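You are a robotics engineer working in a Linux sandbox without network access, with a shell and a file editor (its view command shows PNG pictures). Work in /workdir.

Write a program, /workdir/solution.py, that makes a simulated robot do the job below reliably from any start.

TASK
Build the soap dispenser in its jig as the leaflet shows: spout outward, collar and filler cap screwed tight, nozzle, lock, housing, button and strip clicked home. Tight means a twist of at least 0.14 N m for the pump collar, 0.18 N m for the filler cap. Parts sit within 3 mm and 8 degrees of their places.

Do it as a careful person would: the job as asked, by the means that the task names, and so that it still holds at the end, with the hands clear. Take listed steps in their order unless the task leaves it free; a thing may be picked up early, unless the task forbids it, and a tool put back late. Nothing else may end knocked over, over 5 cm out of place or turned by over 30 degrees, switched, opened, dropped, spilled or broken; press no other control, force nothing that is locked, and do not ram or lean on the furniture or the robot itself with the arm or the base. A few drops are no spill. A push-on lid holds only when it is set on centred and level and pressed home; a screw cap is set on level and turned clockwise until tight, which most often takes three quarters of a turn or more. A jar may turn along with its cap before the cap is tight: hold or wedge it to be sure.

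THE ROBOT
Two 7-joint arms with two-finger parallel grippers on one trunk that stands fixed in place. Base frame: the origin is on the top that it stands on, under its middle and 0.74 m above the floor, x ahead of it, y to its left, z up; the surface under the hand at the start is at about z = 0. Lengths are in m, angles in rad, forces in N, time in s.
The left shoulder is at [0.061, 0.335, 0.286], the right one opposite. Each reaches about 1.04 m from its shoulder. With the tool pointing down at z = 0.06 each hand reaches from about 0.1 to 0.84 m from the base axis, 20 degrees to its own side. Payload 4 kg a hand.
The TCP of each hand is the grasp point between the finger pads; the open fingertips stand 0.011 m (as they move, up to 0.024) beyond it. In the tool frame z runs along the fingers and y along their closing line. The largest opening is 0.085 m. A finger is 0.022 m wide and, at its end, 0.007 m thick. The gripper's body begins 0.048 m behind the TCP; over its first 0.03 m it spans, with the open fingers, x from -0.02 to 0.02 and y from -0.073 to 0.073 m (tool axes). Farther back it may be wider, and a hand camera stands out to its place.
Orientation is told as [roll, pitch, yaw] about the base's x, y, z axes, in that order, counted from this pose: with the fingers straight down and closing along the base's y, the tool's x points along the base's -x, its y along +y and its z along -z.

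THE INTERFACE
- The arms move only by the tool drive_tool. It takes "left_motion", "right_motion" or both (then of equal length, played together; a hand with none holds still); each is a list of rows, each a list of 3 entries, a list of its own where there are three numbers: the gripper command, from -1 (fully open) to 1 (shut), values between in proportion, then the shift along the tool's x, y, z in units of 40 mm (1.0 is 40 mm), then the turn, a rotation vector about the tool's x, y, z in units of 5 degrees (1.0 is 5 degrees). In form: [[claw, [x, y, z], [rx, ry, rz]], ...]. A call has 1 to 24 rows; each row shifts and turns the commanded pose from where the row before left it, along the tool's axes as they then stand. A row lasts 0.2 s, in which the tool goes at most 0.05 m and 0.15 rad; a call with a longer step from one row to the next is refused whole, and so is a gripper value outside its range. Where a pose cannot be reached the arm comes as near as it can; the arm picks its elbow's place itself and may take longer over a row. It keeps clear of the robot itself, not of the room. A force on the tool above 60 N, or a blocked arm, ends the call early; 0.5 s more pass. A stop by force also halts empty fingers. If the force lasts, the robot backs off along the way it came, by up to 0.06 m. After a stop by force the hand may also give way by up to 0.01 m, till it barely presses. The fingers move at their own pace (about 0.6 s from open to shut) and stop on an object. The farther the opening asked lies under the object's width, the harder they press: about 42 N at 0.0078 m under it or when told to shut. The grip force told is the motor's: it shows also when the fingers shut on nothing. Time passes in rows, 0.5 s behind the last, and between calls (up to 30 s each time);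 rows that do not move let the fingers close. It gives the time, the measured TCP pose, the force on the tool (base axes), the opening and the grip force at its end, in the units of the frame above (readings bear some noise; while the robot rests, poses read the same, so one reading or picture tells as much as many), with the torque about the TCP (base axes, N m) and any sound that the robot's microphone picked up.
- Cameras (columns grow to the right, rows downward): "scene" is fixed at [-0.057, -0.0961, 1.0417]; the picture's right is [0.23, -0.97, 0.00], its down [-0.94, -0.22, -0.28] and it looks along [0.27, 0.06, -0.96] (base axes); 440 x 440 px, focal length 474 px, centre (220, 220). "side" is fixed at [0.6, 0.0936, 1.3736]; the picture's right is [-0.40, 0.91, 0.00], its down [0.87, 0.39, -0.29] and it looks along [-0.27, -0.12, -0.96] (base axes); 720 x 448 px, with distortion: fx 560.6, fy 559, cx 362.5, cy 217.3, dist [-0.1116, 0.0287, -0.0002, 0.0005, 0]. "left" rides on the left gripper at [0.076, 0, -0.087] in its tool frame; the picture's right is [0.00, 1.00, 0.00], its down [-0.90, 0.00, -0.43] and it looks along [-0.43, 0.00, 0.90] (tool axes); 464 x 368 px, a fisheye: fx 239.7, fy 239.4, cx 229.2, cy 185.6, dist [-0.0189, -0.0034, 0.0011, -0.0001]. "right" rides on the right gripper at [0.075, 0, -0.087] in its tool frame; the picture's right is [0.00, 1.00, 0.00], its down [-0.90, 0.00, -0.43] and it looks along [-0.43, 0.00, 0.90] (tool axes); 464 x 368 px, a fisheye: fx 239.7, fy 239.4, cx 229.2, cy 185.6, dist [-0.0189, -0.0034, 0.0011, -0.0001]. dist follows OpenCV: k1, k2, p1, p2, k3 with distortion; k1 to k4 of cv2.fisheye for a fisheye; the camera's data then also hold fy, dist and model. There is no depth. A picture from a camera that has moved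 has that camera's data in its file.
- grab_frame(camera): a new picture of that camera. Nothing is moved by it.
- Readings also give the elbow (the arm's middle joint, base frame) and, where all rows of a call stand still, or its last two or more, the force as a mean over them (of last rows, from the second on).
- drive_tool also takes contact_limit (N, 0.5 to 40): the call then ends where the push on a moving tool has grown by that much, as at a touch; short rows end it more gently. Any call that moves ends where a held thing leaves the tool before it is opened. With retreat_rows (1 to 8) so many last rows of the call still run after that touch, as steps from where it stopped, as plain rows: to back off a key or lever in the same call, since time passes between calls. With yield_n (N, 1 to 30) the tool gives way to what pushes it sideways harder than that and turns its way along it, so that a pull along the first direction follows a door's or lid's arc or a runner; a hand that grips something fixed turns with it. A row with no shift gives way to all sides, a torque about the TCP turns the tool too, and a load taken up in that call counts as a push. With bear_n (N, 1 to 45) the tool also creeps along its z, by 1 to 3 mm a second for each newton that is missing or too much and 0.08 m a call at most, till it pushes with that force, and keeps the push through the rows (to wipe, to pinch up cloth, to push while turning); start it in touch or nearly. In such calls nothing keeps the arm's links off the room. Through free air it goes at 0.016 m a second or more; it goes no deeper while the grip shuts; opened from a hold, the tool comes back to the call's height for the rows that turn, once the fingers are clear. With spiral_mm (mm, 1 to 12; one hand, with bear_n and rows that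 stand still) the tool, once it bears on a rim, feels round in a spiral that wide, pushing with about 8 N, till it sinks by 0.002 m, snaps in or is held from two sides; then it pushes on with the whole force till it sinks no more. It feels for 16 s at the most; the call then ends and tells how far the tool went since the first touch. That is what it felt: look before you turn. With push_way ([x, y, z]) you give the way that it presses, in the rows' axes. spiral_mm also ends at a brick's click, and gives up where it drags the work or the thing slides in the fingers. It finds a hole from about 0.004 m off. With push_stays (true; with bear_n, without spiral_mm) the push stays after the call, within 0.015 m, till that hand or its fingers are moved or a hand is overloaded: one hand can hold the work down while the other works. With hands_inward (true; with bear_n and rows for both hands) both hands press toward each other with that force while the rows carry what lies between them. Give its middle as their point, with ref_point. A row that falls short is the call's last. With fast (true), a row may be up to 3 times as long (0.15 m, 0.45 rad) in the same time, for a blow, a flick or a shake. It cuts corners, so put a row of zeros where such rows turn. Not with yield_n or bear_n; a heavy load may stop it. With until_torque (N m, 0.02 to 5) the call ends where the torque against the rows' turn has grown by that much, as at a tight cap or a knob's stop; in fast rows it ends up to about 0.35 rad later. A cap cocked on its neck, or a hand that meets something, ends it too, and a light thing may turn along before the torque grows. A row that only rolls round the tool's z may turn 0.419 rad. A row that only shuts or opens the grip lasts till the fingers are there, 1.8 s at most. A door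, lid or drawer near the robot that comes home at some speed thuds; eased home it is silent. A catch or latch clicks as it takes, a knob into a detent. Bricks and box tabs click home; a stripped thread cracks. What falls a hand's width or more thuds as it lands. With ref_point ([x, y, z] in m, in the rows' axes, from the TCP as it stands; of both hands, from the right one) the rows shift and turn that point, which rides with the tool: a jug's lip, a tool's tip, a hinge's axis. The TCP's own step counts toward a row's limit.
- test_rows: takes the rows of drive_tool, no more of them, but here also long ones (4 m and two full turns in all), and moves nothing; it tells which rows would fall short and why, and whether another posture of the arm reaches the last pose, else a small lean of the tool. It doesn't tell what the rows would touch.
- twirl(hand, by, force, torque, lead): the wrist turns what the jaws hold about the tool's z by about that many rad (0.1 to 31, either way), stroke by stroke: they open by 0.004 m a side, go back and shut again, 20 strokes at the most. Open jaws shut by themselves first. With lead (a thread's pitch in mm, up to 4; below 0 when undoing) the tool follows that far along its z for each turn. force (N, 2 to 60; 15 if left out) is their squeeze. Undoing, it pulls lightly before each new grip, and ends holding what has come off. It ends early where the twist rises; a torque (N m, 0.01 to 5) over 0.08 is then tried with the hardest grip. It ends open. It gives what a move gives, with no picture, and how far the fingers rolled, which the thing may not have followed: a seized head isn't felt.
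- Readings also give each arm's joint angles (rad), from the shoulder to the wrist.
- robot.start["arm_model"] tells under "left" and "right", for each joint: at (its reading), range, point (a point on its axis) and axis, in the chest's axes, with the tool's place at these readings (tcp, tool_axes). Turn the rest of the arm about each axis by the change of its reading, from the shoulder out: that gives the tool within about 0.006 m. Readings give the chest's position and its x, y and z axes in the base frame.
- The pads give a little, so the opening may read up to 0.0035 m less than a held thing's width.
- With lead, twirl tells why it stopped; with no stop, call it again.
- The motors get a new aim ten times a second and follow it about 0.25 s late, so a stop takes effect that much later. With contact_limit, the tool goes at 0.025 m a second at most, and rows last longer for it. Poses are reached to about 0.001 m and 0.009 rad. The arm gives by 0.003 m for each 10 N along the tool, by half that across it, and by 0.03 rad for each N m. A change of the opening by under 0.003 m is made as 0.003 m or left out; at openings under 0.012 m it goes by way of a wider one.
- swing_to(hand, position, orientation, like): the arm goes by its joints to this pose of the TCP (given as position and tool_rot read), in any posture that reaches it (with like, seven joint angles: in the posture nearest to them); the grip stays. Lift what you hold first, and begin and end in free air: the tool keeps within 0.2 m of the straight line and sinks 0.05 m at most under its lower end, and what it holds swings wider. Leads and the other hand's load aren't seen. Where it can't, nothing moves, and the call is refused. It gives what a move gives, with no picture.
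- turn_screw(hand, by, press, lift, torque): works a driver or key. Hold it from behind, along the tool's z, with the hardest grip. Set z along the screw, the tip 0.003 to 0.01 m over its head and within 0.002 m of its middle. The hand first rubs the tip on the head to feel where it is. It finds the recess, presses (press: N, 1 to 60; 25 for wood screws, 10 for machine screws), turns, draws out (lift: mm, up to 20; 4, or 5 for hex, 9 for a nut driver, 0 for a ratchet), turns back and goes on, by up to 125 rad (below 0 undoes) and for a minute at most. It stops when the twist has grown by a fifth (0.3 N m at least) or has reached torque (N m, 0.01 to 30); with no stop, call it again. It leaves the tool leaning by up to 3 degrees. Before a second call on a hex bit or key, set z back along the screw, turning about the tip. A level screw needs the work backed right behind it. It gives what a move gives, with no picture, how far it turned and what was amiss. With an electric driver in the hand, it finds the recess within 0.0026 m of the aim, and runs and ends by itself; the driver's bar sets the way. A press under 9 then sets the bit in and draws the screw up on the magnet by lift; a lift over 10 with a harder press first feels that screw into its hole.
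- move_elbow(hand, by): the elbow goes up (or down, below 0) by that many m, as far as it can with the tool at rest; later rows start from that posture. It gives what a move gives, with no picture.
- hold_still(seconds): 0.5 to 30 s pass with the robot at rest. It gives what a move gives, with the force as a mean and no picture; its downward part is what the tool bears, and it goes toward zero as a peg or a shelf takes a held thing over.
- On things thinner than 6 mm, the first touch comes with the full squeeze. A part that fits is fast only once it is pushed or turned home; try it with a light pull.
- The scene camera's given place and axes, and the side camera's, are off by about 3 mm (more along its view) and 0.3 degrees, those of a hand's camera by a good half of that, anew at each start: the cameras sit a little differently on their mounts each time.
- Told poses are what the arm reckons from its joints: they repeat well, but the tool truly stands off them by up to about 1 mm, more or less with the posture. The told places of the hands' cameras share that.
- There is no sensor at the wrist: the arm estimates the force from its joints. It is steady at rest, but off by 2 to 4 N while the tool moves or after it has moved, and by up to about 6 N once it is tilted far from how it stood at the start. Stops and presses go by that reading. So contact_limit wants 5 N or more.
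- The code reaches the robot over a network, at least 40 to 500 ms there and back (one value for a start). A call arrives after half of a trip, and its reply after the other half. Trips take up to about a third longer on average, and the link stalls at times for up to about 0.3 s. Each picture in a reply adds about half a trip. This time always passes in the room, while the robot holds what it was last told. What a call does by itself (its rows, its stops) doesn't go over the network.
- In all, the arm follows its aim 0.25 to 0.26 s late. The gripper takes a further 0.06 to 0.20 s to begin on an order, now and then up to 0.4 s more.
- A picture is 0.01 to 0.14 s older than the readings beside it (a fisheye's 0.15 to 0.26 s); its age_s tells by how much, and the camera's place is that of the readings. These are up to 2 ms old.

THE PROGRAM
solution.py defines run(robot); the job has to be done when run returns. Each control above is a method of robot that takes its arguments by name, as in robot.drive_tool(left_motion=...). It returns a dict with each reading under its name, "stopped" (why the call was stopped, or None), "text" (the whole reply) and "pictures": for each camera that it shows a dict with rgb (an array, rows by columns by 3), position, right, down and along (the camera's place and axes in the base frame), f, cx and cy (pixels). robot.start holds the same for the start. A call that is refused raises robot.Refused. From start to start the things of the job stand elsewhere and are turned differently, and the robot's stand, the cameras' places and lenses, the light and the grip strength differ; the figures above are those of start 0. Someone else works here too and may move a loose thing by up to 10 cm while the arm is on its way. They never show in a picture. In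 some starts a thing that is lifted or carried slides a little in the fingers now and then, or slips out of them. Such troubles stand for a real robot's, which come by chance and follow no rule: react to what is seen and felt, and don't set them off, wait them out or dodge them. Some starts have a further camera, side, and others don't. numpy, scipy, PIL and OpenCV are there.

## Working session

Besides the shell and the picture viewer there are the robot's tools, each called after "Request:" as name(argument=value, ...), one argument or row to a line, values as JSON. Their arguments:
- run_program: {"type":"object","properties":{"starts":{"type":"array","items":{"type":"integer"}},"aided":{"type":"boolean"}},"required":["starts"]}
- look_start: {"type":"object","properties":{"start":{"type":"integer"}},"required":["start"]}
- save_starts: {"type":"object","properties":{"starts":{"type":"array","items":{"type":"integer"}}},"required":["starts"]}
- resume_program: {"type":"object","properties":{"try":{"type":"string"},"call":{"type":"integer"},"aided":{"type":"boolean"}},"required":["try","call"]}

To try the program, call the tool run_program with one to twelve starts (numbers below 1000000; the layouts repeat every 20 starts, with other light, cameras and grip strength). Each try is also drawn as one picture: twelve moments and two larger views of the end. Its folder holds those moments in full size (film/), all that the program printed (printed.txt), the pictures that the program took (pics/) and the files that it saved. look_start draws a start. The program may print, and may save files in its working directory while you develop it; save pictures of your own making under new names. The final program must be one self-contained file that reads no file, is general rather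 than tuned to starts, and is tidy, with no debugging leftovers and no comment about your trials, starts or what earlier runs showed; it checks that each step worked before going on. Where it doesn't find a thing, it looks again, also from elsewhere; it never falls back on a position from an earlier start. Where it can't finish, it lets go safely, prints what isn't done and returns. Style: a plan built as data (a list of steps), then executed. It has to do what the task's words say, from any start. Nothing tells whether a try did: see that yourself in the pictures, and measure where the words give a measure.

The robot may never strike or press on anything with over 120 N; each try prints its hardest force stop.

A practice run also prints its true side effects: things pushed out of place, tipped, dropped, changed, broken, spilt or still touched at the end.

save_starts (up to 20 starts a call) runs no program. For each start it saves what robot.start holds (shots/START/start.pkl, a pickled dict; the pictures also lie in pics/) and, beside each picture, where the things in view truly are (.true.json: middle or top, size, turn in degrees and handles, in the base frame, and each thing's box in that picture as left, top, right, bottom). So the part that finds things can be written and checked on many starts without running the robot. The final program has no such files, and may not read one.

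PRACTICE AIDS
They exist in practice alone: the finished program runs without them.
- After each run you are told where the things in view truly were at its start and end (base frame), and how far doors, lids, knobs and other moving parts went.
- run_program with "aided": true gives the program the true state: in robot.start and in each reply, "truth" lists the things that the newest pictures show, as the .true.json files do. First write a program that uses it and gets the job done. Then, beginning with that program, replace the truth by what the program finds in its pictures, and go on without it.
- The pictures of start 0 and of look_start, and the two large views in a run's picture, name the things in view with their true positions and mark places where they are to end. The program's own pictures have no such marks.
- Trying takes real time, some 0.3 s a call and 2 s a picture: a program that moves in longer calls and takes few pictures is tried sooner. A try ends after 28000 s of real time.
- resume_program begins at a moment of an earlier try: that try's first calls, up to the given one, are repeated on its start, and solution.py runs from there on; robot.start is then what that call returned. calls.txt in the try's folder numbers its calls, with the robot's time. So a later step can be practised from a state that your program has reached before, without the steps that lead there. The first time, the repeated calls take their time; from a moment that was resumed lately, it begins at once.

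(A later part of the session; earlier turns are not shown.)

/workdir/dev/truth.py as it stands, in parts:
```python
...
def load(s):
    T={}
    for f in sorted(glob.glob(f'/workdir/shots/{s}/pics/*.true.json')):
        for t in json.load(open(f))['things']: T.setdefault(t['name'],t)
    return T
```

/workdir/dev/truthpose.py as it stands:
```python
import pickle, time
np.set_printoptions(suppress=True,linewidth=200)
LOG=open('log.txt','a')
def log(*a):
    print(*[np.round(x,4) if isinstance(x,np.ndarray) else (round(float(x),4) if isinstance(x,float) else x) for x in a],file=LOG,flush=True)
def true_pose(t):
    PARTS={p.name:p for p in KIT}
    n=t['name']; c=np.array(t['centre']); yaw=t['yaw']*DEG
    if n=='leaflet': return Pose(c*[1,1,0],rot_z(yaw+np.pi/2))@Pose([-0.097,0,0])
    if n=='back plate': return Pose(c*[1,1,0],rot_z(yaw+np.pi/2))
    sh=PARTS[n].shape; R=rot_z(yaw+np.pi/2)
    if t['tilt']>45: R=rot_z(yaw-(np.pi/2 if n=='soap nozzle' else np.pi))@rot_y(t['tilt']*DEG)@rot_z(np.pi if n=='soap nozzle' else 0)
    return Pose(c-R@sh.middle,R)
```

View /workdir/runs/034_start617/film.png

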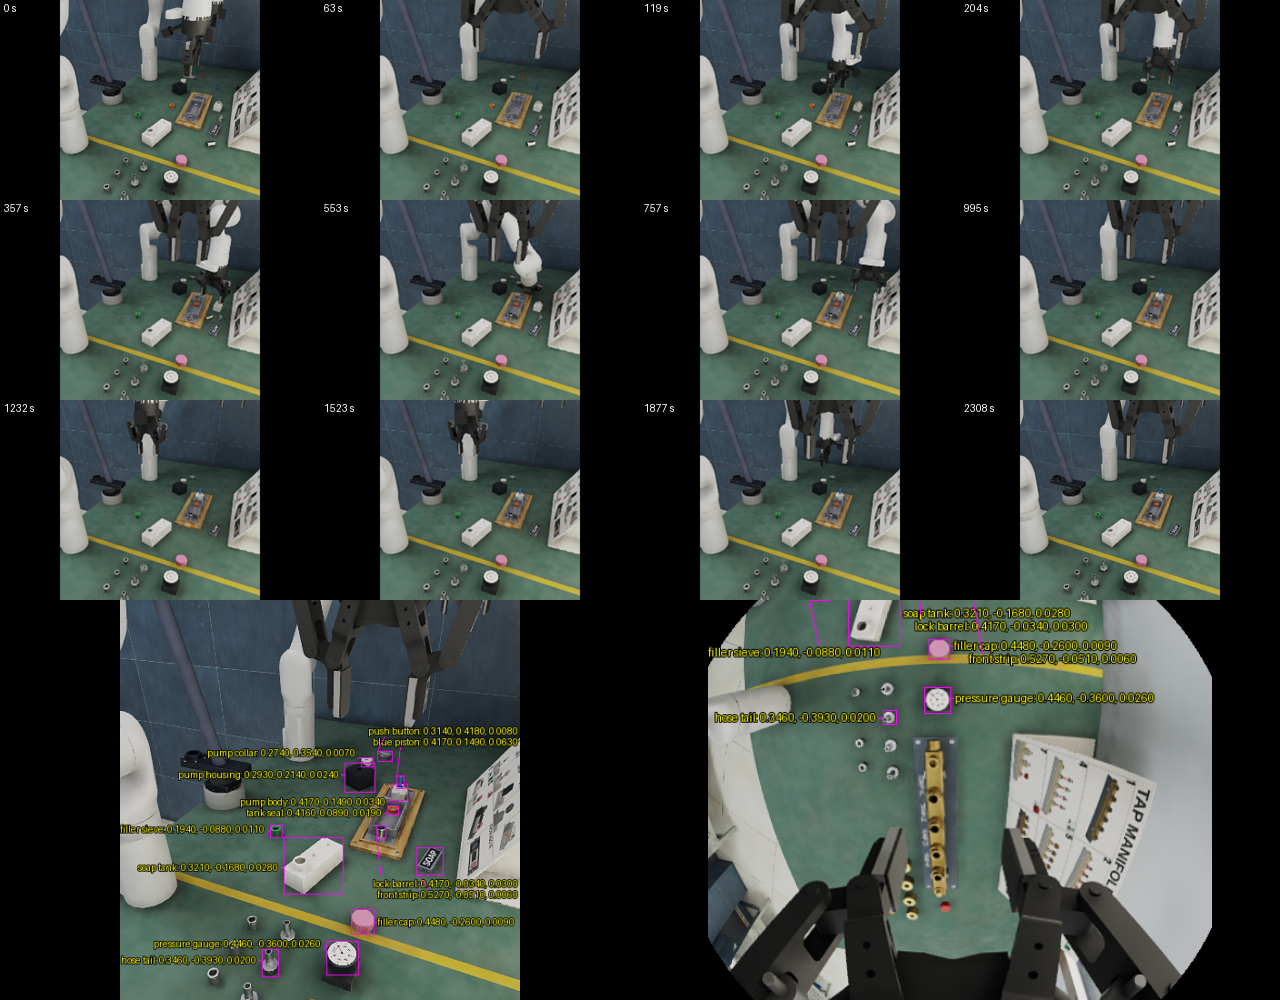

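```bash
cd /workdir; cat src/j_grip.py src/b_arm.py
```

```text
# ---------------------------------------------------------------- choosing grips

LEANS = np.array([0, 10, -10, 20, -20, 35, -35, 45, -45, 55, -55]) * DEG
PAD_PLACES = [(0.0, 0.005), (0.0067, 0.0043), (-0.0067, 0.0043)]
FINGER_GAP, TABLE_GAP = 0.0008, 0.001
APPROACH, LANDING_HEIGHT, MOST_DROP = 0.07, 0.016, 0.0065
EASY, NO_PROGRESS = 6.5, 8.0
UPRIGHT, MOST_LEAN = 4 * DEG, 58 * DEG
SPOTS = lattice((0.17, 0.57), (-0.3, 0.32), (0, 0), 0.02)[::2]
SLIDES = lattice((-0.04, 0.04), (-0.04, 0.04), (0, 0), 0.005)[::2]


@dataclass
class Grip:
    """How a hand takes a part. If the part is only to be moved, landing is the tool's pose for setting it down."""
    hand: str
    tool: Pose
    load: Load
    opening: float
    landing: Pose = None


@dataclass
class Drag:
    """A hand's pose with its shut fingertips on top of a part, and the shift that draws the part into the open."""
    hand: str
    tool: Pose
    shift: np.ndarray


def lowest(tool, width):
    """The heights of the fingers and of the rest of the hand."""
    return [tool(points)[:, 2].min() for points in hand_shape(round(width, 3))]


def righting(load, tilt):
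    """The tool's lean that stands a load up, or lays one that is upside down on its side; None if there is none."""
    up = load.pose.R[:, 2]
    lean = np.arctan2(up[0], -up[2])
    if tilt > 125 * DEG:
        lean -= np.copysign(np.pi / 2, lean)
    return lean if abs(up[1]) < 0.25 and abs(lean) < MOST_LEAN + load.part.rights else None


def setting_down(load, lean):
    """The tool's pose, at a lean, when its load or a finger rests on the origin, and how far the load then drops.

    The pose is None if that is too far, or if the hand is too near the mat.
    """
    rest, shape = Pose(R=pointing_down(0, lean)) @ load.pose, load.part.shape
    hold = Pose(-np.r_[rest(shape.middle)[:2], rest(shape.points)[:, 2].min()], pointing_down(0, lean))
    fingers, body = lowest(hold, load.width)
    drop = max(0.0, 0.5 * TABLE_GAP - fingers)
    return hold.raised(drop) if drop < MOST_DROP and body + drop > BODY_GAP else None, drop


def closing_along(line):
    """Tool axes that close along a line, or level if it is nearly so, with the fingers as far down as they go."""
    y = unit(line * [1, 1, abs(line[2]) > 0.25])
    z = unit(y * y[2] - UP)
    return np.stack([np.cross(y, z), y, z], 1)


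def pinches(part, pose):
    """The ways to pinch a part as it rests, as cost, tool pose, load and pose for setting down."""
    itself = Room(part.shape.blocks(pose))
    for rank, (middle, axis, width) in enumerate(part.pinches):
        for turn in part.turns if part.ways else part.turns[:1 if axis == 2 else 12]:
            line = (pose @ turn).R[:, axis]
            slope = abs(line[2])
            if slope > (0.7 if part.ways or axis == 2 else 0.14):
                continue
            for side, lean, (x, inset) in product((1, -1), LEANS, PAD_PLACES):
                axes = closing_along(side * line) @ rot_y(lean)
                tool = Pose((pose @ turn)(middle) - axes @ [x, 0, tip_depth(width) - inset], axes)
                fingers, body = lowest(tool, width)
                short = max(0.0, TABLE_GAP - fingers)
                tool = tool.raised(short)
                if short > 0.003 or body < BODY_GAP or min(itself.hand_gaps(tool, width + 0.008)) < 0.0012:
                    continue
                cost = (0.7 * rank + abs(lean) + 40 * abs(x) + 2 * slope
                        + np.interp(short, (0, 0.0015, 0.003), (0, 0.45, 1.8)))
                load = Load(part, tool.inv() @ pose, width)
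                ends, stand = [(NO_PROGRESS, lean)], righting(load, pose.tilt)
                if stand is not None and pose.tilt > UPRIGHT:
                    end = np.clip(stand, -MOST_LEAN, MOST_LEAN)
                    ends.append((3.5 * ((stand - end) / part.rights) ** 2, end))
                for more, end in ends:
                    hold, drop = setting_down(load, end)
                    if hold:
                        yield cost + more + 250 * drop, tool, load, hold


def touches(point):
    """The tool's poses at which the shut fingertips rest on a point."""
    for yaw, lean in product(np.arange(0, 360, 30) * DEG, LEANS[:7]):
        axes = pointing_down(yaw, lean)
        tips = hand_shape(0.0)[0] @ axes.T
        contact = tips[tips[:, 2] < tips[:, 2].min() + 0.3 * MM].mean(0)
        for x, y in product((0, 0.006, -0.006) if lean == 0 else (0,), (0, 0.003, -0.003)):
            yield 2 * abs(lean) + 100 * np.hypot(x, y), Pose(point - contact + axes @ [x, y, 0], axes)


class Planner:
    """Finds grips that keep clear of the other things, and that differ from those tried in vain."""

    def __init__(self, mover):
        self.mover, self.bench = mover, mover.bench
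        self.tried = []

    def choose(self, part, seat, hands):
        """A grip that takes a part to its seat; failing that, one that stands it up or makes room, or None."""
        def helps(rest):
            changed = length(rest.p - pose.p) > 0.04 or rest.angle_to(pose) > 0.3
            return changed and (self.direct(part, rest, seat, SIDES) or any(self.takes(part, rest, SIDES, easy=True)))

        pose = self.bench.loose[part]
        grip = (self.direct(part, pose, seat, hands) or self.shifting(part, hands, helps, easy=True)
                or self.shifting(part, hands, helps))
        for neighbour in self.neighbours(part):
            grip = grip or self.shifting(neighbour, hands)
        return grip

    def neighbours(self, part):
        points = self.bench.loose[part](part.shape.points)
        gaps = {other: Room(other.shape.blocks(pose)).gap(points)
                for other, pose in self.bench.loose.items() if other is not part}
        return sorted((other for other in gaps if gaps[other] < 0.06), key=gaps.get)

    def access(self, hand, room, tool, width, spreads=(0.016, 0.008)):
        """The cost, the opening and the joint angles with which a hand comes down round a part; None if it cannot."""
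        if not room.posture(hand, [tool]):
            return None
        closed, found = room.hand_gaps(tool, width), []
        for spread in spreads:
            opening = min(width + spread, FULL_OPENING)
            fingers, body = np.minimum(closed, room.hand_gaps(tool, opening))
            if fingers > FINGER_GAP and body > BODY_GAP:
                found.append((np.interp(fingers, (0, 0.003, 0.008), (12, 2.5, 0)) + np.interp(body, (0, 0.02), (2, 0))
                              + 150 * (0.016 - spread), opening))
        high = found and tool.moved(APPROACH * room.way_out(tool, width))
        posture = high and room.posture(hand, [high, tool])
        if not posture or room.hand_gaps(high, width)[1] < TRAVEL_GAP + 0.004:
            return None
        cost, opening = min(found)
        cost += 3 * sum(side == hand and length(tool.p - pose.p) < 0.03 and tool.angle_to(pose) < 0.3
                        for side, pose in self.tried)
        cost += 4 * max(0, WRIST_BEND - posture[1][5])
        return cost + 0.3 * self.mover.parked(hand) + 4 * max(0, -SIDES[hand] * tool.p[1]), opening, posture[1]

    def direct(self, part, pose, seat, hands):
        """The grip from straight above by which an upright part goes to its seat, or None."""
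        if pose.tilt > UPRIGHT:
            return None
        found = []
        for hand, side in product(hands, (1,) if part.spins else (1, -1)):
            room = self.mover.room(hand, but=part)
            hold = Pose(UP * (part.tip + tip_depth(part.width)), pointing_down(side * np.pi / 2))
            posture = room.posture(hand, [(seat @ hold).raised(APPROACH), seat @ hold])
            for turn in part.turns if posture else ():
                access = self.access(hand, room, pose @ turn @ hold, part.width)
                if access and access[0] < NO_PROGRESS:
                    cost, opening, joints = access
                    cost += (0.3 * abs(joints - posture[1]).max() + 0.3 * abs(posture[1][6])
                             + 0.5 * abs(wrap((pose @ turn).yaw - seat.yaw)))
                    found.append((cost, Grip(hand, pose @ turn @ hold, Load(part, hold.inv(), part.width), opening)))
        return min(found, key=first)[1] if found else None

    def takes(self, part, pose, hands, easy=False):
        """The pinches that a hand can get at, as cost, grip, pose for setting down and joint angles.

        Easy ones are those that right the part, and do so nearly as well as any can.
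        """
        rooms = {hand: self.mover.room(hand, but=part) for hand in hands}
        ways = list(pinches(part, pose))
        most = min([EASY] + [cost + 3 for cost, *_ in ways]) if easy else np.inf
        for cost, tool, load, hold in ways:
            for hand in hands if cost < most else ():
                access = self.access(hand, rooms[hand], tool, load.width)
                if access and cost + access[0] < most:
                    yield cost + access[0], Grip(hand, tool, load, access[1]), hold, access[2]

    def shifting(self, part, hands, helps=None, easy=False):
        """A grip that takes a part to a roomy spot, and sets it down upright if it can."""
        kinds, found = {}, [(np.inf, None)]
        for take in sorted(self.takes(part, self.bench.loose[part], hands, easy), key=first):
            grip, hold = take[1:3]
            kinds.setdefault((grip.hand, *np.round(4 * grip.tool.R).flat, round(4 * hold.R[2, 0])), take)
        for cost, grip, hold, joints in list(kinds.values())[:24]:
            if cost + 1.5 < min(found, key=first)[0]:
                traveller = Traveller(grip.hand, grip.tool, joints, grip.load.width, grip.load)
                more, grip.landing = self.landing(traveller, hold, helps)
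                found.append((cost + more, grip))
        return min(found, key=first)[1]

    def slides(self, part):
        """The shifts by which a part can slide, first those that leave the most pinches free."""
        pose, room = self.bench.loose[part], Room(self.bench.blocks(but=part))
        skin = pose(part.shape.skin) + UP * 0.002
        least = min(room.gap(skin), MM) - 0.5 * MM
        hands = [tool(np.vstack(hand_shape(round(load.width + 0.012, 3)))) for _, tool, load, _ in pinches(part, pose)]
        hands = hands[::1 + len(hands) // 40]

        def cost(shift):
            blocked = sum(room.gap(points + shift) < FINGER_GAP for points in hands) / max(len(hands), 1)
            return blocked + 3 * abs(length(shift) - 0.025)

        return sorted((shift for shift in SLIDES if length(shift) > 0.01
                       and all(room.gap(skin + share * shift) > least for share in np.linspace(0.2, 1, 5))), key=cost)

    def dragging(self, part):
        """A way to draw a part with the fingertips to where it can be pinched, or None."""
        skin = self.bench.loose[part](part.shape.skin)
        top, starts = skin[skin[:, 2] > skin[:, 2].max() - 0.5 * MM].mean(0), []
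        rooms = {hand: self.mover.room(hand, but=part) for hand in SIDES}
        for hand, (cost, tool) in product(SIDES, touches(top)):
            if access := self.access(hand, rooms[hand], tool, 0.0, spreads=[0.0]):
                starts.append((cost + access[0], hand, tool))
        for shift, (_, hand, tool) in product(self.slides(part), sorted(starts, key=first)[:12]):
            if all(self.access(hand, rooms[hand], tool.moved(share * shift), 0.0, [0.0]) for share in (0.5, 1)):
                return Drag(hand, tool, shift)
        return None

    def spots(self, room, near, radius):
        """Places on the mat with that much room round them, the nearest first."""
        found = []
        for spot in sorted(SPOTS + [0, self.bench.board.p[1], 0], key=lambda spot: length(spot - near)):
            if (all(length(spot - other) > 0.035 for other in found) and room.gap(spot[None]) > radius
                    and all(length(spot[:2] - SHOULDER[:2] * [1, side]) > 0.29 for side in (1, -1))):
                found.append(spot)
        return found

    def landing(self, traveller, hold, helps=None):
        """The cost and the tool's pose for setting a load down on a roomy spot, in a way that helps if asked."""
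        hand, load, here = traveller.hand, traveller.load, traveller.pose.p
        room, found, failed = self.mover.room(hand, but=load.part), [], []
        for spot in self.spots(room, here, 0.028 + length((hold(load.points))[:, :2]).max()):
            for yaw in range(0, 360, 15 if hold.tilt < 130 * DEG else 30) if len(found) < 80 else ():
                goal = Pose(spot, rot_z(yaw * DEG)) @ hold
                if access := self.access(hand, room, goal, load.width):
                    turn = abs(access[2] - traveller.joints).max()
                    found.append((access[0] + turn + 3 * length(spot - here), yaw, goal))
        for cost, yaw, goal in sorted(found, key=first):
            if failed.count(yaw) < 2:
                if ((helps is None or helps(load.part.dropped(goal @ load.pose)))
                        and traveller.route(room, goal.raised(LANDING_HEIGHT), swung=True)):
                    return cost, goal
                failed.append(yaw)
        return np.inf, None


# ---------------------------------------------------------------- the arms and the room

SIDES = {"left": 1.0, "right": -1.0}
SHOULDER = np.array([0.06, 0.33, 0.2857])
UPPER_ARM, FOREARM, HAND = 0.4209, 0.3145, 0.3095
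JOINT_LOW = np.array([-2.85, -2.0, -1.0, 0.29, -1.5, -0.5, -2.85])
JOINT_HIGH = np.array([2.85, 2.0, 1.0, 2.49, 1.5, 1.94, 2.85])
WRIST_BEND = 0.3
FULL_OPENING = 0.085
TURN_STEP = 0.14
RISING_GAPS = [(0.025, 0.011), (0.05, 0.015), (0.07, 0.018)]


def other_hand(hand):
    return "left" if hand == "right" else "right"


def forward(hand, q):
    """The tool's pose and the places of shoulder, elbow and wrist. The arms are mirror images."""
    mirror = np.diag([1, SIDES[hand], 1])
    upper = rot_z(-q[0]) @ rot_y(q[1])
    fore = upper @ rot_z(q[2]) @ rot_y(q[3])
    elbow = SHOULDER + upper[:, 2] * UPPER_ARM
    wrist = elbow + fore[:, 2] * FOREARM
    tool = fore @ rot_z(q[4]) @ rot_y(q[5]) @ rot_z(q[6] + np.pi)
    return (Pose(mirror @ (wrist + tool[:, 2] * HAND), mirror @ tool @ mirror),
            np.array([SHOULDER, elbow, wrist]) @ mirror)


def inverse(hand, pose):
    """Joint angles for a pose, with the elbow straight over the line from shoulder to wrist."""
    mirror = np.diag([1, SIDES[hand], 1])
    tool = mirror @ pose.R @ mirror
    reach = mirror @ pose.p - tool[:, 2] * HAND - SHOULDER
    q1 = -np.arctan2(reach[1], reach[0])
    q4 = np.arccos(np.clip((reach @ reach - UPPER_ARM ** 2 - FOREARM ** 2) / (2 * UPPER_ARM * FOREARM), -1, 1))
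    q2 = np.arctan2(length(reach[:2]), reach[2]) - np.arctan2(FOREARM * np.sin(q4), UPPER_ARM + FOREARM * np.cos(q4))
    wrist = (rot_z(-q1) @ rot_y(q2 + q4)).T @ tool
    q5 = wrap(np.arctan2(wrist[1, 2], wrist[0, 2]), np.pi)
    q6 = np.arctan2(wrist[:2, 2] @ [np.cos(q5), np.sin(q5)], wrist[2, 2])
    roll = (rot_z(q5) @ rot_y(q6)).T @ wrist
    return np.array([q1, q2, 0.0, q4, q5, q6, wrap(np.arctan2(roll[1, 0], roll[0, 0]) - np.pi)])


def tip_depth(opening):
    """How far the fingertips stand beyond the TCP."""
    return 0.011 + 0.05715 * (np.sqrt(1 - (opening / 0.1143 - 0.103) ** 2) - 0.767)


def lattice(x, y, z, gap):
    axes = [np.linspace(a, b, max(2, int(np.ceil((b - a) / gap)) + 1)) for a, b in (x, y, z)]
    return np.stack(np.meshgrid(*axes), -1).reshape(-1, 3)


@lru_cache(maxsize=64)
def hand_shape(opening):
    """Points on the fingers, and on the rest of the hand, in the tool frame."""
    y, tip = opening / 2, tip_depth(opening)
    finger = np.vstack([lattice((-0.011, 0.011), (y, y + 0.007), (tip - 0.038, tip), 0.0056),
                        lattice((-0.007, 0.007), (y + 0.012, y + 0.013), (tip - 0.038, tip - 0.007), 0.008)])
    link = np.vstack([lattice((-0.018, 0.018), (y, y + 0.031), (tip - 0.056, tip - 0.044), 0.016),
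                      lattice((-0.02, 0.02), (0.0, 0.072), (-0.095, -0.062), 0.02)])
    body = np.vstack([link, link * [1, -1, 1],
                      lattice((-0.056, 0.04), (-0.036, 0.036), (-0.16, -0.085), 0.026),
                      lattice((0.06, 0.09), (-0.02, 0.02), (-0.115, -0.086), 0.02),
                      lattice((0.09, 0.1), (-0.02, 0.02), (-0.115, -0.1), 0.02),
                      lattice((0.04, 0.088), (-0.046, 0.046), (-0.2, -0.157), 0.031),
                      lattice((-0.04, 0.04), (-0.04, 0.04), (-0.34, -0.19), 0.04)])
    return np.vstack([finger, finger * [1, -1, 1]]), body


def limb_points(hand, q):
    """Points along the arm, also as it stands when the elbow swivels aside to ease a wrist that is bent sideways."""
    shoulder, elbow, wrist = forward(hand, q)[1]
    swivel = SIDES[hand] * np.sign(q[4] * q[5]) * np.clip(1.6 * (abs(q[4]) - 0.45), 0, 0.9)
    elbows = elbow, shoulder + rot_about(unit(wrist - shoulder) * swivel) @ (elbow - shoulder)
    return np.vstack([limb for bend in elbows
                      for limb in (np.linspace(shoulder, bend, 7)[3:], np.linspace(bend, wrist, 7))])


@dataclass
class Block:
    """An obstacle: a box whose upright edges may be rounded."""
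    pose: Pose
    half: tuple
    radius: float = 0.0


def upright_block(x, y, z, radius=0.0):
    low, high = np.array([x, y, z], float).T
    return Block(Pose((low + high) / 2), (high - low) / 2, radius)


def arm_blocks(hand, q):
    tool, joints = forward(hand, q)
    blocks = [Block(tool @ Pose((0.02, 0, -0.16)), (0.082, 0.075, 0.185))]
    for a, b in zip(joints, joints[1:]):
        z = unit(b - a)
        x = unit(np.cross(z, [0.1, 1, 0]))
        blocks.append(Block(Pose((a + b) / 2, np.stack([x, np.cross(z, x), z], 1)),
                            (0.06, 0.06, length(b - a) / 2 + 0.05), 0.06))
    return blocks


class Room:
    """Distances to a set of blocks; those over FAR are not told apart."""
    FAR = 0.12

    def __init__(self, blocks):
        self.centres = np.array([b.pose.p for b in blocks])
        self.axes = np.array([b.pose.R for b in blocks])
        self.radii = np.array([b.radius for b in blocks])
        self.cores = np.array([b.half for b in blocks]) - self.radii[:, None] * [1, 1, 0]

    def distances(self, points, among):
        q = np.abs((points[None] - self.centres[among, None]) @ self.axes[among]) - self.cores[among, None]
        side = (np.hypot(np.maximum(q[..., 0], 0), np.maximum(q[..., 1], 0))
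                + np.minimum(np.maximum(q[..., 0], q[..., 1]), 0) - self.radii[among, None])
        return np.hypot(np.maximum(side, 0), np.maximum(q[..., 2], 0)) + np.minimum(np.maximum(side, q[..., 2]), 0)

    def gap(self, points):
        middle = points.mean(0)
        rough, radius = self.distances(middle[None], slice(None))[:, 0], length(points - middle).max() + MM
        return self.distances(points, rough < min(rough.min() + radius, self.FAR) + radius).min(initial=self.FAR)

    def hand_gaps(self, tool, opening):
        """The gaps of the fingers and of the rest of the hand."""
        return [self.gap(tool(points)) for points in hand_shape(round(opening, 3))]

    def way_out(self, tool, opening):
        """The shift for each metre that a hand rises from a pose: straight up or, where that is tight, backward."""
        def spare(way):
            return min(self.hand_gaps(tool.moved(way * rise), opening)[1] - needed for rise, needed in RISING_GAPS)

        return UP if spare(UP) > 0 else max((UP, tool.R[:, 2] / min(tool.R[2, 2], -0.4)), key=spare)

    def posture(self, hand, poses, joints=7):
        """The joint angles for poses that follow each other, if so many joints stay in range and the limbs clear."""
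        qs = np.array([inverse(hand, pose) for pose in poses])
        fits = (qs > JOINT_LOW) & (qs < JOINT_HIGH) & (abs(np.diff(qs, axis=0, prepend=qs[:1])) < 1.2)
        if fits[:, :joints].all() and all(self.gap(limb_points(hand, q)) > 0.075 for q in qs):
            return list(qs)
        return None


def joint_path(hand, start, goal, q_start, q_goal, step):
    """Poses from start to goal as an even turn of all joints gives them, but at an even climb."""
    def pose_at(share):
        tool = forward(hand, q_start + share * (q_goal - q_start))[0]
        tool.p[2] = start.p[2] + share * (goal.p[2] - start.p[2])
        return tool

    poses = [pose_at(share) for share in np.linspace(0, 1, 9)]
    pace = max(max(length(b.p - a.p) / step, a.angle_to(b) / TURN_STEP)
               for a, b in zip(poses, poses[1:]))
    return [pose_at(share) for share in np.linspace(0, 1, int(8.4 * pace) + 2)[1:-1]] + [goal]
```

```bash
cd /workdir; export OMP_NUM_THREADS=1; python3 - <<'EOF'
import glob,json,os,numpy as np
d='runs/034_start617/'
calls=[l.split() for l in open(d+'calls.txt')]
g=[c for c in calls if c[3]=='grab_frame']
fs=[f for f in sorted(glob.glob(d+'pics/*.png'),key=lambda f:int(os.path.basename(f).split('_')[0])) if not os.path.basename(f).startswith('000_')]
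print(len(g),len(fs))
for c,f in list(zip(g,fs))[:130]:
    j=json.load(open(f[:-4]+'.json'))
    print(c[0],c[1],os.path.basename(f),np.round(j['position'],3))
EOF
sed -n '490,572p' runs/034_start617/calls.txt | awk '{printf "%s:%s:%s ",$1,$2,$4}'; cat src/c_drive.py
```

```text
119 119
7 17.2 009_right.png [ 0.524 -0.3    0.388]
11 20.5 013_right.png [ 0.265 -0.3    0.387]
14 25.2 017_right.png [ 0.264 -0.06   0.387]
18 28.5 021_right.png [ 0.524 -0.06   0.387]
22 42.6 027_left.png [0.525 0.379 0.389]
26 45.9 031_left.png [0.265 0.38  0.389]
29 51.3 035_left.png [0.266 0.16  0.389]
33 55.2 039_left.png [0.524 0.159 0.39 ]
39 69.5 048_right.png [0.342 0.066 0.196]
42 75.6 052_right.png [0.396 0.151 0.196]
45 81.8 056_right.png [0.486 0.104 0.196]
48 88.0 060_right.png [0.447 0.01  0.196]
55 107.2 069_left.png [0.34  0.093 0.199]
58 113.3 073_left.png [0.395 0.007 0.199]
61 119.5 077_left.png [0.485 0.054 0.199]
64 125.6 080_left.png [0.446 0.148 0.198]
70 141.2 088_left.png [0.418 0.004 0.249]
73 152.1 092_left.png [0.417 0.155 0.249]
77 164.4 097_left.png [0.306 0.05  0.199]
84 172.2 105_left.png [ 0.305 -0.019  0.119]
90 176.3 111_left.png [0.325 0.052 0.154]
96 180.7 117_left.png [0.418 0.013 0.147]
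110 194.1 133_left.png [0.417 0.004 0.249]
113 205.0 137_left.png [0.416 0.154 0.248]
117 231.4 142_left.png [ 0.522 -0.144  0.199]
144 286.3 173_right.png [ 0.428 -0.156  0.198]
151 293.6 180_right.png [ 0.427 -0.083  0.134]
158 299.2 187_right.png [0.504 0.004 0.167]
168 313.1 198_right.png [ 0.418 -0.033  0.248]
174 334.3 205_left.png [0.416 0.005 0.249]
177 345.2 208_left.png [0.416 0.155 0.248]
181 358.7 213_left.png [ 0.451 -0.042  0.185]
186 368.2 218_left.png [0.564 0.023 0.185]
191 377.8 224_left.png [0.451 0.088 0.184]
218 436.5 253_left.png [ 0.272 -0.026  0.185]
223 446.4 259_left.png [0.385 0.039 0.185]
228 455.1 264_left.png [0.31  0.114 0.185]
236 473.4 273_left.png [ 0.311 -0.037  0.136]
243 478.2 280_left.png [ 0.327 -0.07   0.169]
249 482.6 286_left.png [ 0.417 -0.109  0.17 ]
268 502.6 306_left.png [0.418 0.004 0.25 ]
271 513.5 309_left.png [0.417 0.155 0.249]
275 519.2 313_left.png [0.595 0.384 0.279]
301 573.8 341_left.png [0.446 0.277 0.199]
308 581.9 349_left.png [0.37  0.264 0.126]
314 591.0 355_left.png [0.513 0.158 0.169]
320 595.2 361_left.png [0.417 0.116 0.156]
338 613.5 380_left.png [0.416 0.005 0.249]
341 624.4 383_left.png [0.417 0.155 0.249]
345 638.0 387_left.png [0.513 0.114 0.199]
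352 645.3 394_left.png [0.507 0.041 0.128]
358 649.6 401_left.png [0.516 0.114 0.169]
364 653.8 407_left.png [0.417 0.074 0.161]
382 672.5 425_left.png [0.417 0.005 0.25 ]
385 683.4 429_left.png [0.416 0.155 0.249]
389 699.0 433_left.png [0.371 0.467 0.2  ]
396 706.7 440_left.png [0.371 0.397 0.128]
402 713.1 446_left.png [0.33  0.074 0.17 ]
408 717.5 452_left.png [0.418 0.073 0.189]
425 734.9 470_left.png [0.417 0.005 0.249]
428 745.8 473_left.png [0.417 0.155 0.249]
432 758.9 478_left.png [0.538 0.029 0.199]
439 766.6 485_left.png [ 0.538 -0.044  0.128]
445 771.5 491_left.png [0.503 0.113 0.169]
451 775.9 497_left.png [0.418 0.072 0.188]
471 795.6 517_left.png [0.416 0.004 0.25 ]
474 806.5 521_left.png [0.417 0.155 0.249]
478 821.0 525_left.png [0.48  0.323 0.2  ]
485 828.0 532_left.png [0.48  0.254 0.14 ]
491 833.0 538_left.png [0.503 0.114 0.185]
497 837.4 544_left.png [0.417 0.072 0.2  ]
514 855.2 562_left.png [0.417 0.004 0.249]
517 866.1 565_left.png [0.417 0.155 0.249]
522 885.5 570_right.png [0.272 0.36  0.198]
526 888.5 574_right.png [0.234 0.419 0.184]
541 910.7 590_left.png [0.348 0.354 0.216]
554 935.0 603_left.png [0.236 0.289 0.216]
572 970.2 622_left.png [0.237 0.418 0.216]
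585 1001.9 636_left.png [0.35  0.354 0.216]
598 1026.1 649_left.png [0.238 0.287 0.216]
616 1062.8 668_left.png [0.237 0.418 0.217]
629 1095.9 681_left.png [0.35  0.353 0.216]
642 1121.5 695_left.png [0.237 0.288 0.215]
660 1158.6 713_left.png [0.237 0.418 0.216]
673 1192.2 727_left.png [0.349 0.352 0.216]
686 1218.3 740_left.png [0.237 0.288 0.216]
704 1255.5 759_left.png [0.237 0.418 0.216]
717 1288.7 772_left.png [0.349 0.353 0.216]
730 1315.2 786_left.png [0.237 0.288 0.216]
748 1352.5 804_left.png [0.237 0.418 0.216]
761 1385.6 818_left.png [0.35  0.353 0.216]
774 1411.2 831_left.png [0.237 0.288 0.216]
792 1447.5 850_left.png [0.237 0.418 0.216]
805 1481.1 863_left.png [0.35  0.353 0.216]
818 1507.5 876_left.png [0.237 0.288 0.216]
836 1545.5 895_left.png [0.238 0.418 0.216]
849 1579.7 908_left.png [0.35  0.354 0.216]
862 1607.2 922_left.png [0.237 0.288 0.216]
880 1645.4 940_left.png [0.237 0.418 0.216]
893 1679.5 953_left.png [0.35  0.353 0.216]
906 1706.8 967_left.png [0.237 0.288 0.216]
924 1745.2 985_left.png [0.237 0.418 0.217]
937 1779.7 998_left.png [0.35  0.353 0.216]
950 1806.9 1012_left.png [0.237 0.288 0.216]
968 1844.6 1030_left.png [0.237 0.418 0.217]
981 1878.0 1044_left.png [0.349 0.353 0.216]
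994 1904.5 1057_left.png [0.238 0.288 0.216]
1012 1941.8 1075_left.png [0.237 0.418 0.216]
1025 1975.3 1088_left.png [0.349 0.353 0.216]
1038 2002.1 1102_left.png [0.236 0.288 0.216]
1056 2040.4 1120_left.png [0.237 0.418 0.216]
1069 2073.9 1133_left.png [0.35  0.353 0.216]
1082 2099.7 1147_left.png [0.237 0.288 0.216]
1100 2136.8 1165_left.png [0.237 0.419 0.216]
1113 2169.9 1178_left.png [0.349 0.353 0.216]
1126 2196.1 1192_left.png [0.238 0.288 0.217]
1144 2232.9 1210_left.png [0.237 0.419 0.216]
1157 2266.1 1223_left.png [0.35  0.354 0.216]
1170 2292.5 1236_left.png [0.238 0.288 0.216]
490:833.0:hold_still 491:833.0:grab_frame 492:833.2:test_rows 493:834.2:drive_tool 494:835.5:drive_tool 495:836.3:drive_tool 496:837.4:hold_still 497:837.4:grab_frame 498:838.2:drive_tool 499:839.6:drive_tool 500:840.8:drive_tool 501:842.1:drive_tool 502:843.5:drive_tool 503:844.8:drive_tool 504:846.2:drive_tool 505:847.2:drive_tool 506:847.9:drive_tool 507:849.3:drive_tool 508:850.9:drive_tool 509:852.2:drive_tool 510:852.3:test_rows 511:853.3:drive_tool 512:854.1:swing_to 513:855.1:hold_still 514:855.2:grab_frame 515:865.0:swing_to 516:866.0:hold_still 517:866.1:grab_frame 518:878.5:swing_to 519:883.6:swing_to 520:884.4:drive_tool 521:885.4:hold_still 522:885.5:grab_frame 523:885.8:test_rows 524:887.5:drive_tool 525:888.5:hold_still 526:888.5:grab_frame 527:889.0:test_rows 528:890.5:drive_tool 529:891.4:drive_tool 530:894.6:swing_to 531:895.4:test_rows 532:896.1:test_rows 533:897.0:test_rows 534:897.7:test_rows 535:898.6:test_rows 536:899.5:test_rows 537:900.2:test_rows 538:904.1:swing_to 539:909.6:swing_to 540:910.6:hold_still 541:910.7:grab_frame 542:916.3:swing_to 543:920.4:swing_to 544:921.3:test_rows 545:922.1:test_rows 546:922.9:test_rows 547:923.6:test_rows 548:924.4:test_rows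 549:925.1:test_rows 550:925.9:test_rows 551:929.7:swing_to 552:933.9:swing_to 553:934.9:hold_still 554:935.0:grab_frame 555:939.8:swing_to 556:940.7:drive_tool 557:944.7:swing_to 558:946.1:hold_still 559:947.1:hold_still 560:947.7:test_rows 561:948.5:drive_tool 562:949.2:test_rows 563:949.9:test_rows 564:950.5:test_rows 565:951.4:test_rows 566:952.3:test_rows 567:953.0:test_rows 568:953.7:test_rows 569:957.5:swing_to 570:969.1:swing_to 571:970.2:hold_still 572:970.2:grab_frame 

# ---------------------------------------------------------------- driving

STILL = [0.0, 0.0, 0.0]


class Slipped(Trouble):
    """The part has left the fingers."""


class OutOfReach(Trouble):
    """The arm could not follow its rows, or found no way for a swing."""


class Arm:
    """One arm: keeps its commanded pose and turns poses into rows."""

    def __init__(self, rig, hand):
        self.rig, self.hand = rig, hand
        self.claw = -1.0
        self.aim = self.pose
        self.mount = Pose()
        self.load = None
        self.clicked = False

    def reading(self, name):
        return self.rig.readings[f"{self.hand}_{name}"]

    @property
    def pose(self):
        turn = Rotation.from_euler("xyz", self.reading("tool_rot")).as_matrix()
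        return Pose(self.reading("position"), turn @ DOWN_FRAME)

    @property
    def joints(self):
        return np.array(self.reading("joint angles"))

    @property
    def width(self):
        return self.reading("width")

    @property
    def force(self):
        return np.array(self.reading("wrist_force"))

    @property
    def holds(self):
        return self.reading("gripper_force") > 0.5 and self.width > 0.003

    def grips(self, width):
        return self.holds and abs(self.width - width) < max(0.0028, 0.085 * width)

    def rows(self, path, step, turn_step=TURN_STEP):
        rows = []
        for start, goal in zip([self.aim] + path, path):
            turn = turn_vector(start.R.T @ goal.R)
            n = max(1, int(np.ceil(max(length(goal.p - start.p) / step, length(turn) / turn_step))))
            shift = (goal.p - start.p) / n
            rows += [[self.claw, ((start.R @ rot_about(turn * i / n)).T @ shift / 0.04).tolist(),
                      (turn / n / (5 * DEG)).tolist()] for i in range(n)]
        return rows

    def drive(self, rows, goal, **options):
        for done in range(0, len(rows), 24):
            reply = self.rig.call("drive_tool", **{f"{self.hand}_motion": rows[done:done + 24]}, **options)
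            self.clicked |= "snap" in reply["text"]
            self.check(reply)
            if "out of reach" in reply["text"]:
                self.aim = self.pose
                raise OutOfReach(f"the {self.hand} arm fell short")
        self.aim = goal

    def check(self, reply):
        if reply["stopped"]:
            self.aim = self.pose
            if "left the tool" in reply["stopped"]:
                raise Slipped("it slipped in the fingers")
            raise Trouble(f"the {self.hand} arm was stopped: {reply['stopped']}")

    def go(self, *path, step=0.04, **options):
        """Goes straight from pose to pose, by so much a row."""
        rows = [row for row in self.rows(list(path), step, 1.06 * TURN_STEP) if np.abs(row[1:]).max() > 1e-6]
        self.drive(rows, path[-1], **options)

    def in_reach(self, path):
        waypoints = path[::-1 - len(path) // 20][::-1]
        reply = self.rig.call("test_rows", **{f"{self.hand}_motion": self.rows(waypoints, 9.0, 9.0)})
        return "every row is in reach" in reply["text"]

    def swing(self, goal, joints):
        angles = Rotation.from_matrix(goal.R @ DOWN_FRAME).as_euler("xyz")
        self.check(self.rig.call("swing_to", hand=self.hand, position=goal.p.tolist(),
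                                 orientation=angles.tolist(), like=joints.tolist()))
        self.aim = goal

    def jaws(self, opening):
        """Moves the fingers. A part may stir as they close; whether they hold it is told by the readings."""
        self.claw = float(np.clip(1 - 2 * opening / FULL_OPENING, -1, 1))
        with suppress(Slipped):
            self.drive([[self.claw, STILL, STILL]], self.aim)

    def rest(self):
        self.rig.call("hold_still", seconds=0.5)

    def look(self):
        self.rest()
        picture = self.rig.call("grab_frame", camera=self.hand)["pictures"][self.hand]
        return View(picture, self.pose, self.width, self.mount)


class Rig:
    """The robot with its newest readings."""

    def __init__(self, robot):
        self.robot = robot
        self.readings = dict(robot.start)
        self.arms = {hand: Arm(self, hand) for hand in SIDES}

    def call(self, control, **arguments):
        try:
            reply = getattr(self.robot, control)(**arguments)
        except self.robot.Refused as refusal:
            raise OutOfReach(f"{control} was refused: {refusal}") from None
        self.readings.update(reply)
        return reply
```

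```bash
cd /workdir; export OMP_NUM_THREADS=1 OPENBLAS_NUM_THREADS=1; cat dev/mock.py; timeout 280 python3 dev/mock.py 17 | tail -n 4; grep -n -A14 "pick pump collar" /tmp/mk/log.txt | cut -c1-200 | head -40; grep -B3 "pick pump collar" /tmp/mk/log.txt | cut -c1-220; cat runs/031_start400/printed.txt
```

```text
"""Kinematic mock: runs planner and mover on true layouts without pictures."""
import pickle,os,sys,time,glob
D=os.environ.get('MK','/tmp/mk'); os.makedirs(D,exist_ok=True); os.chdir(D); open('log.txt','w')
sys.path.insert(0,'/workdir/dev'); from truth import load
for f in sorted(glob.glob('/workdir/src/*.py'))+['/workdir/dev/hooks.py']: exec(compile(open(f).read(),f,'exec'))
_s=open('/workdir/dev/truthpose.py').read(); exec(_s[_s.index('def true_pose'):])
JIGS=eval(open('/workdir/dev/jigs.txt').read()) if os.path.exists('/workdir/dev/jigs.txt') else {}
class R:
    class Refused(Exception): pass
    def __init__(s,S):
        s.start=pickle.load(open(f'/workdir/shots/{S}/start.pkl','rb')); s.r=dict(s.start); s.r['text']=''; s.r['stopped']=None
    def swing_to(s,hand,position,orientation,like):
        s.r[hand+'_position']=position; s.r[hand+'_tool_rot']=orientation; s.r[hand+'_joint angles']=like; s.r['t']+=4; return s.r
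    def test_rows(s,**k):
        assert all(0<len(v)<=24 for v in k.values()),[len(v) for v in k.values()]; return {'text':'every row is in reach'}
    def drive_tool(s,**k):
        for h in SIDES:
            for c,d,t in k.get(h+'_motion',[]):
                assert np.linalg.norm(d)<=1.25 and np.linalg.norm(t)*np.pi/36<=0.15,(d,t)
                M=Rotation.from_euler('xyz',s.r[h+'_tool_rot']).as_matrix()@DOWN_FRAME
                s.r[h+'_position']=np.array(s.r[h+'_position'])+M@d*0.04; M=M@rot_about(np.array(t)*np.pi/36); s.r[h+'_tool_rot']=Rotation.from_matrix(M@DOWN_FRAME).as_euler('xyz')
                q=inverse(h,Pose(s.r[h+'_position'],M)); s.r['t']+=0.2
                if 1: s.r[h+'_joint angles']=q
                w=(1-c)/2*0.085; s.r[h+'_width']=max(w,W[0]); s.r[h+'_gripper_force']=20.*(w<W[0])
        s.r['t']+=0.7
        return s.r
    def twirl(s,**k): return {**s.r,'stopped':'twist','fingers rolled':18}
    def hold_still(s,**k): return s.r
W=[0]; ATTEMPTS=1
def layout(S,rng=None):
    T=load(S); names={p.name:p for p in KIT}
    J=true_pose(T['back plate']) if 'back plate' in T else Pose([*JIGS[S],0])
    L=true_pose(T['leaflet']) if 'leaflet' in T else Pose(J.p+[0.178,0,0])
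    loose={names[n]:true_pose(t) for n,t in T.items() if n in names}
    for p,P in loose.items():
        if p is NOZZLE: P=Pose(P(p.shape.middle),P.R@rot_z(0))@Pose(-p.shape.middle)
        loose[p]=P.raised(-P(p.shape.points)[:,2].min())
    return J,L,loose
def bearings(self):
    self.survey(); b=self.bench; b.board,b.leaflet,b.loose=layout(S); b.plate=b.board
    for hand in reversed(SIDES):
        n=len(self.rolled(self.mover.take(hand),CLOSE_HEIGHT,(-10,75,160,245)))
        if n<4: print('rolls',hand,n)
    self.record=self.view_jig(); assert len(self.record)==2
def inspect(self,arm,part,yaw):
    self.overhead(arm,self.bench.loose[part](part.shape.middle),yaw,0.11); return True
Scout.get_bearings=bearings; Scout.inspect=inspect; Arm.look=lambda s:type('V',(),{'tool':s.pose,'opening':s.width})
in_hand=lambda v,l,a,b:(l,1); spun=lambda v,b,l:l
Scout.seat=lambda s,v,st,o:s.bench.plate@st.seat; Scout.in_place=lambda *a:True
Scout.search=lambda *a,**k:False
_press=Worker.press
def press(s,arm,home): arm.clicked=True
Worker.press=press
_pick=Worker.pick
def pick(s,arm,grip):
    W[0]=grip.load.width; p=grip.load.part; room=s.mover.room(arm.hand,p)
    g=min(room.hand_gaps(grip.tool,grip.opening)[0],room.hand_gaps(grip.tool,W[0])[0])
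    if grip.landing or g<0.006: OUT.append('%s:%s%s g%.0f'%(p.name.split()[1],arm.hand[0],' L%.0f/%.0f'%(np.arccos(-grip.tool.R[2,2])/DEG,np.arccos(-grip.landing.R[2,2])/DEG) if grip.landing else '',g/MM))
    _pick(s,arm,grip)
Worker.pick=pick
if __name__=='__main__':
  for S in map(int,sys.argv[1:]):
    try: layout(S)
    except KeyError: continue
    OUT=[]; t0=time.time(); r=R(S); NOW['n']=0; print('==',S,end=' '); run(r); print('   t %.0f calls %d cpu %.0f'%(r.r['t'],NOW['n'],time.time()-t0),'; '.join(OUT))
== 17 The dispenser is built.
   t 845 calls 523 cpu 53 barrel:l L35/51 g35; nozzle:l L45/45 g80
108:296/0/494 pick pump collar right  [0.274 0.354 0.026] -90.0 0.0 0.0494 0.0334
109-298/0/495 travel right rows 1 3 1 z 0.11 0.0873 [0.274 0.354 0.087] -90.0 0.0 [1.24 0.99 0.   0.9  0.   1.25 0.34] [1.27 1.27 0.   0.34 0.   1.53 0.3 ]
110-301/0/500    width 0.0334 0.0334 20.0 [ 0.  0. -0.]
111-301/0/500    held [ 0.  0. -0.] sup 1 
112-303/0/502 travel right rows 1 12 1 z 0.1 0.1 [0.317 0.11  0.065] -90.0 0.0 [1.27 1.3  0.   0.41 0.   1.43 0.3 ] [1.04 0.69 0.   1.57 0.   0.88 0.53]
113-306/0/507    beside 1 [0. 0. 0.] 
114-307/0/507 travel right rows 1 4 1 z 0.13 0.13 [0.416 0.15  0.103] -90.0 0.0 [1.04 0.75 0.   1.6  0.   0.79 0.53] [0.93 0.83 0.   1.16 0.   1.15 0.64]
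115-310/0/511    again [0. 0. 0.] pose [ 0.  0. -0.] 
116-321/0/527       31:31.0[0.0,0.0](0,0,0) 28:28.0[0.0,0.0](0,0,0) 25:25.0[0.0,0.0](0,0,0) 22:22.0[0.0,0.0](0,0,0) 19:19.0[0.0,0.0](0,0,0) 16:16.0[0.0,0.0](0,0,0) 13:13.0[0.0,0.0](0,0,0) 10:10.0[0.0,
117-322/0/527    twirl 18 twist [0.416 0.15  0.072] 0.0334 [ 0.93  0.9   0.    1.22 -0.    1.02  0.64]
118-324/0/529 travel right swing 1 17 1 z 0.15 0.43 [ 0.48 -0.41  0.43] -90.0 0.0 [ 0.93  0.85  0.    1.18 -0.    1.11  0.64] [-0.19  0.28  0.    1.13  0.    1.73  1.76]
119-327/0/535 travel left swing 1 11 1 z 0.43 0.16 [0.416 0.08  0.16 ] 90.0 0.0 [-0.19  0.28  0.    1.13  0.    1.73  1.76] [0.61 0.46 0.   1.77 0.   0.91 0.96]
120-330/0/547 travel left swing 1 28 1 z 0.16 0.115 [0.327 0.275 0.11 ] 61.0 0.0 [ 0.61  0.46  0.    1.77  0.    0.91 -2.18] [0.2  0.26 0.   2.33 0.   0.55 1.87]
121-332/0/552 pick pump housing left  [0.293 0.214 0.052] 61.0 0.0 0.074 0.058
122-334/0/553 travel left rows 1 2 1 z 0.11 0.0924 [0.293 0.214 0.092] 61.0 0.0 [0.2  0.27 0.   2.34 0.   0.53 1.87] [0.46 0.31 0.   2.4  0.   0.44 1.62]
290/0/476 travel left rows 1 2 1 z 0.1303 0.16 [0.416 0.08  0.16 ] 90.0 0.0 [ 0.47  0.44  0.    1.93 -0.    0.77  1.1 ] [0.61 0.46 0.   1.77 0.   0.91 0.96]
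293/0/485 travel left swing 1 24 1 z 0.16 0.43 [0.48 0.41 0.43] 90.0 0.0 [ 0.61  0.46  0.    1.77  0.    0.91 -2.18] [-0.19  0.28  0.    1.13  0.    1.73  1.76]
294/0/489 travel right swing 1 23 1 z 0.43 0.13 [0.274 0.284 0.11 ] -90.0 0.0 [-0.19  0.28  0.    1.13  0.    1.73  1.76] [1.24 0.97 0.   0.87 0.   1.3  0.34]
296/0/494 pick pump collar right  [0.274 0.354 0.026] -90.0 0.0 0.0494 0.0334
pump spring: it seems to have shifted in the fingers
soap tank: it seems to have shifted in the fingers
front strip: it slipped in the fingers
front strip: there is no clear way for the left hand
front strip: there is no clear way for the left hand
front strip: there is no clear way for the left hand
filler sieve: it slipped in the fingers
The dispenser is built.
```

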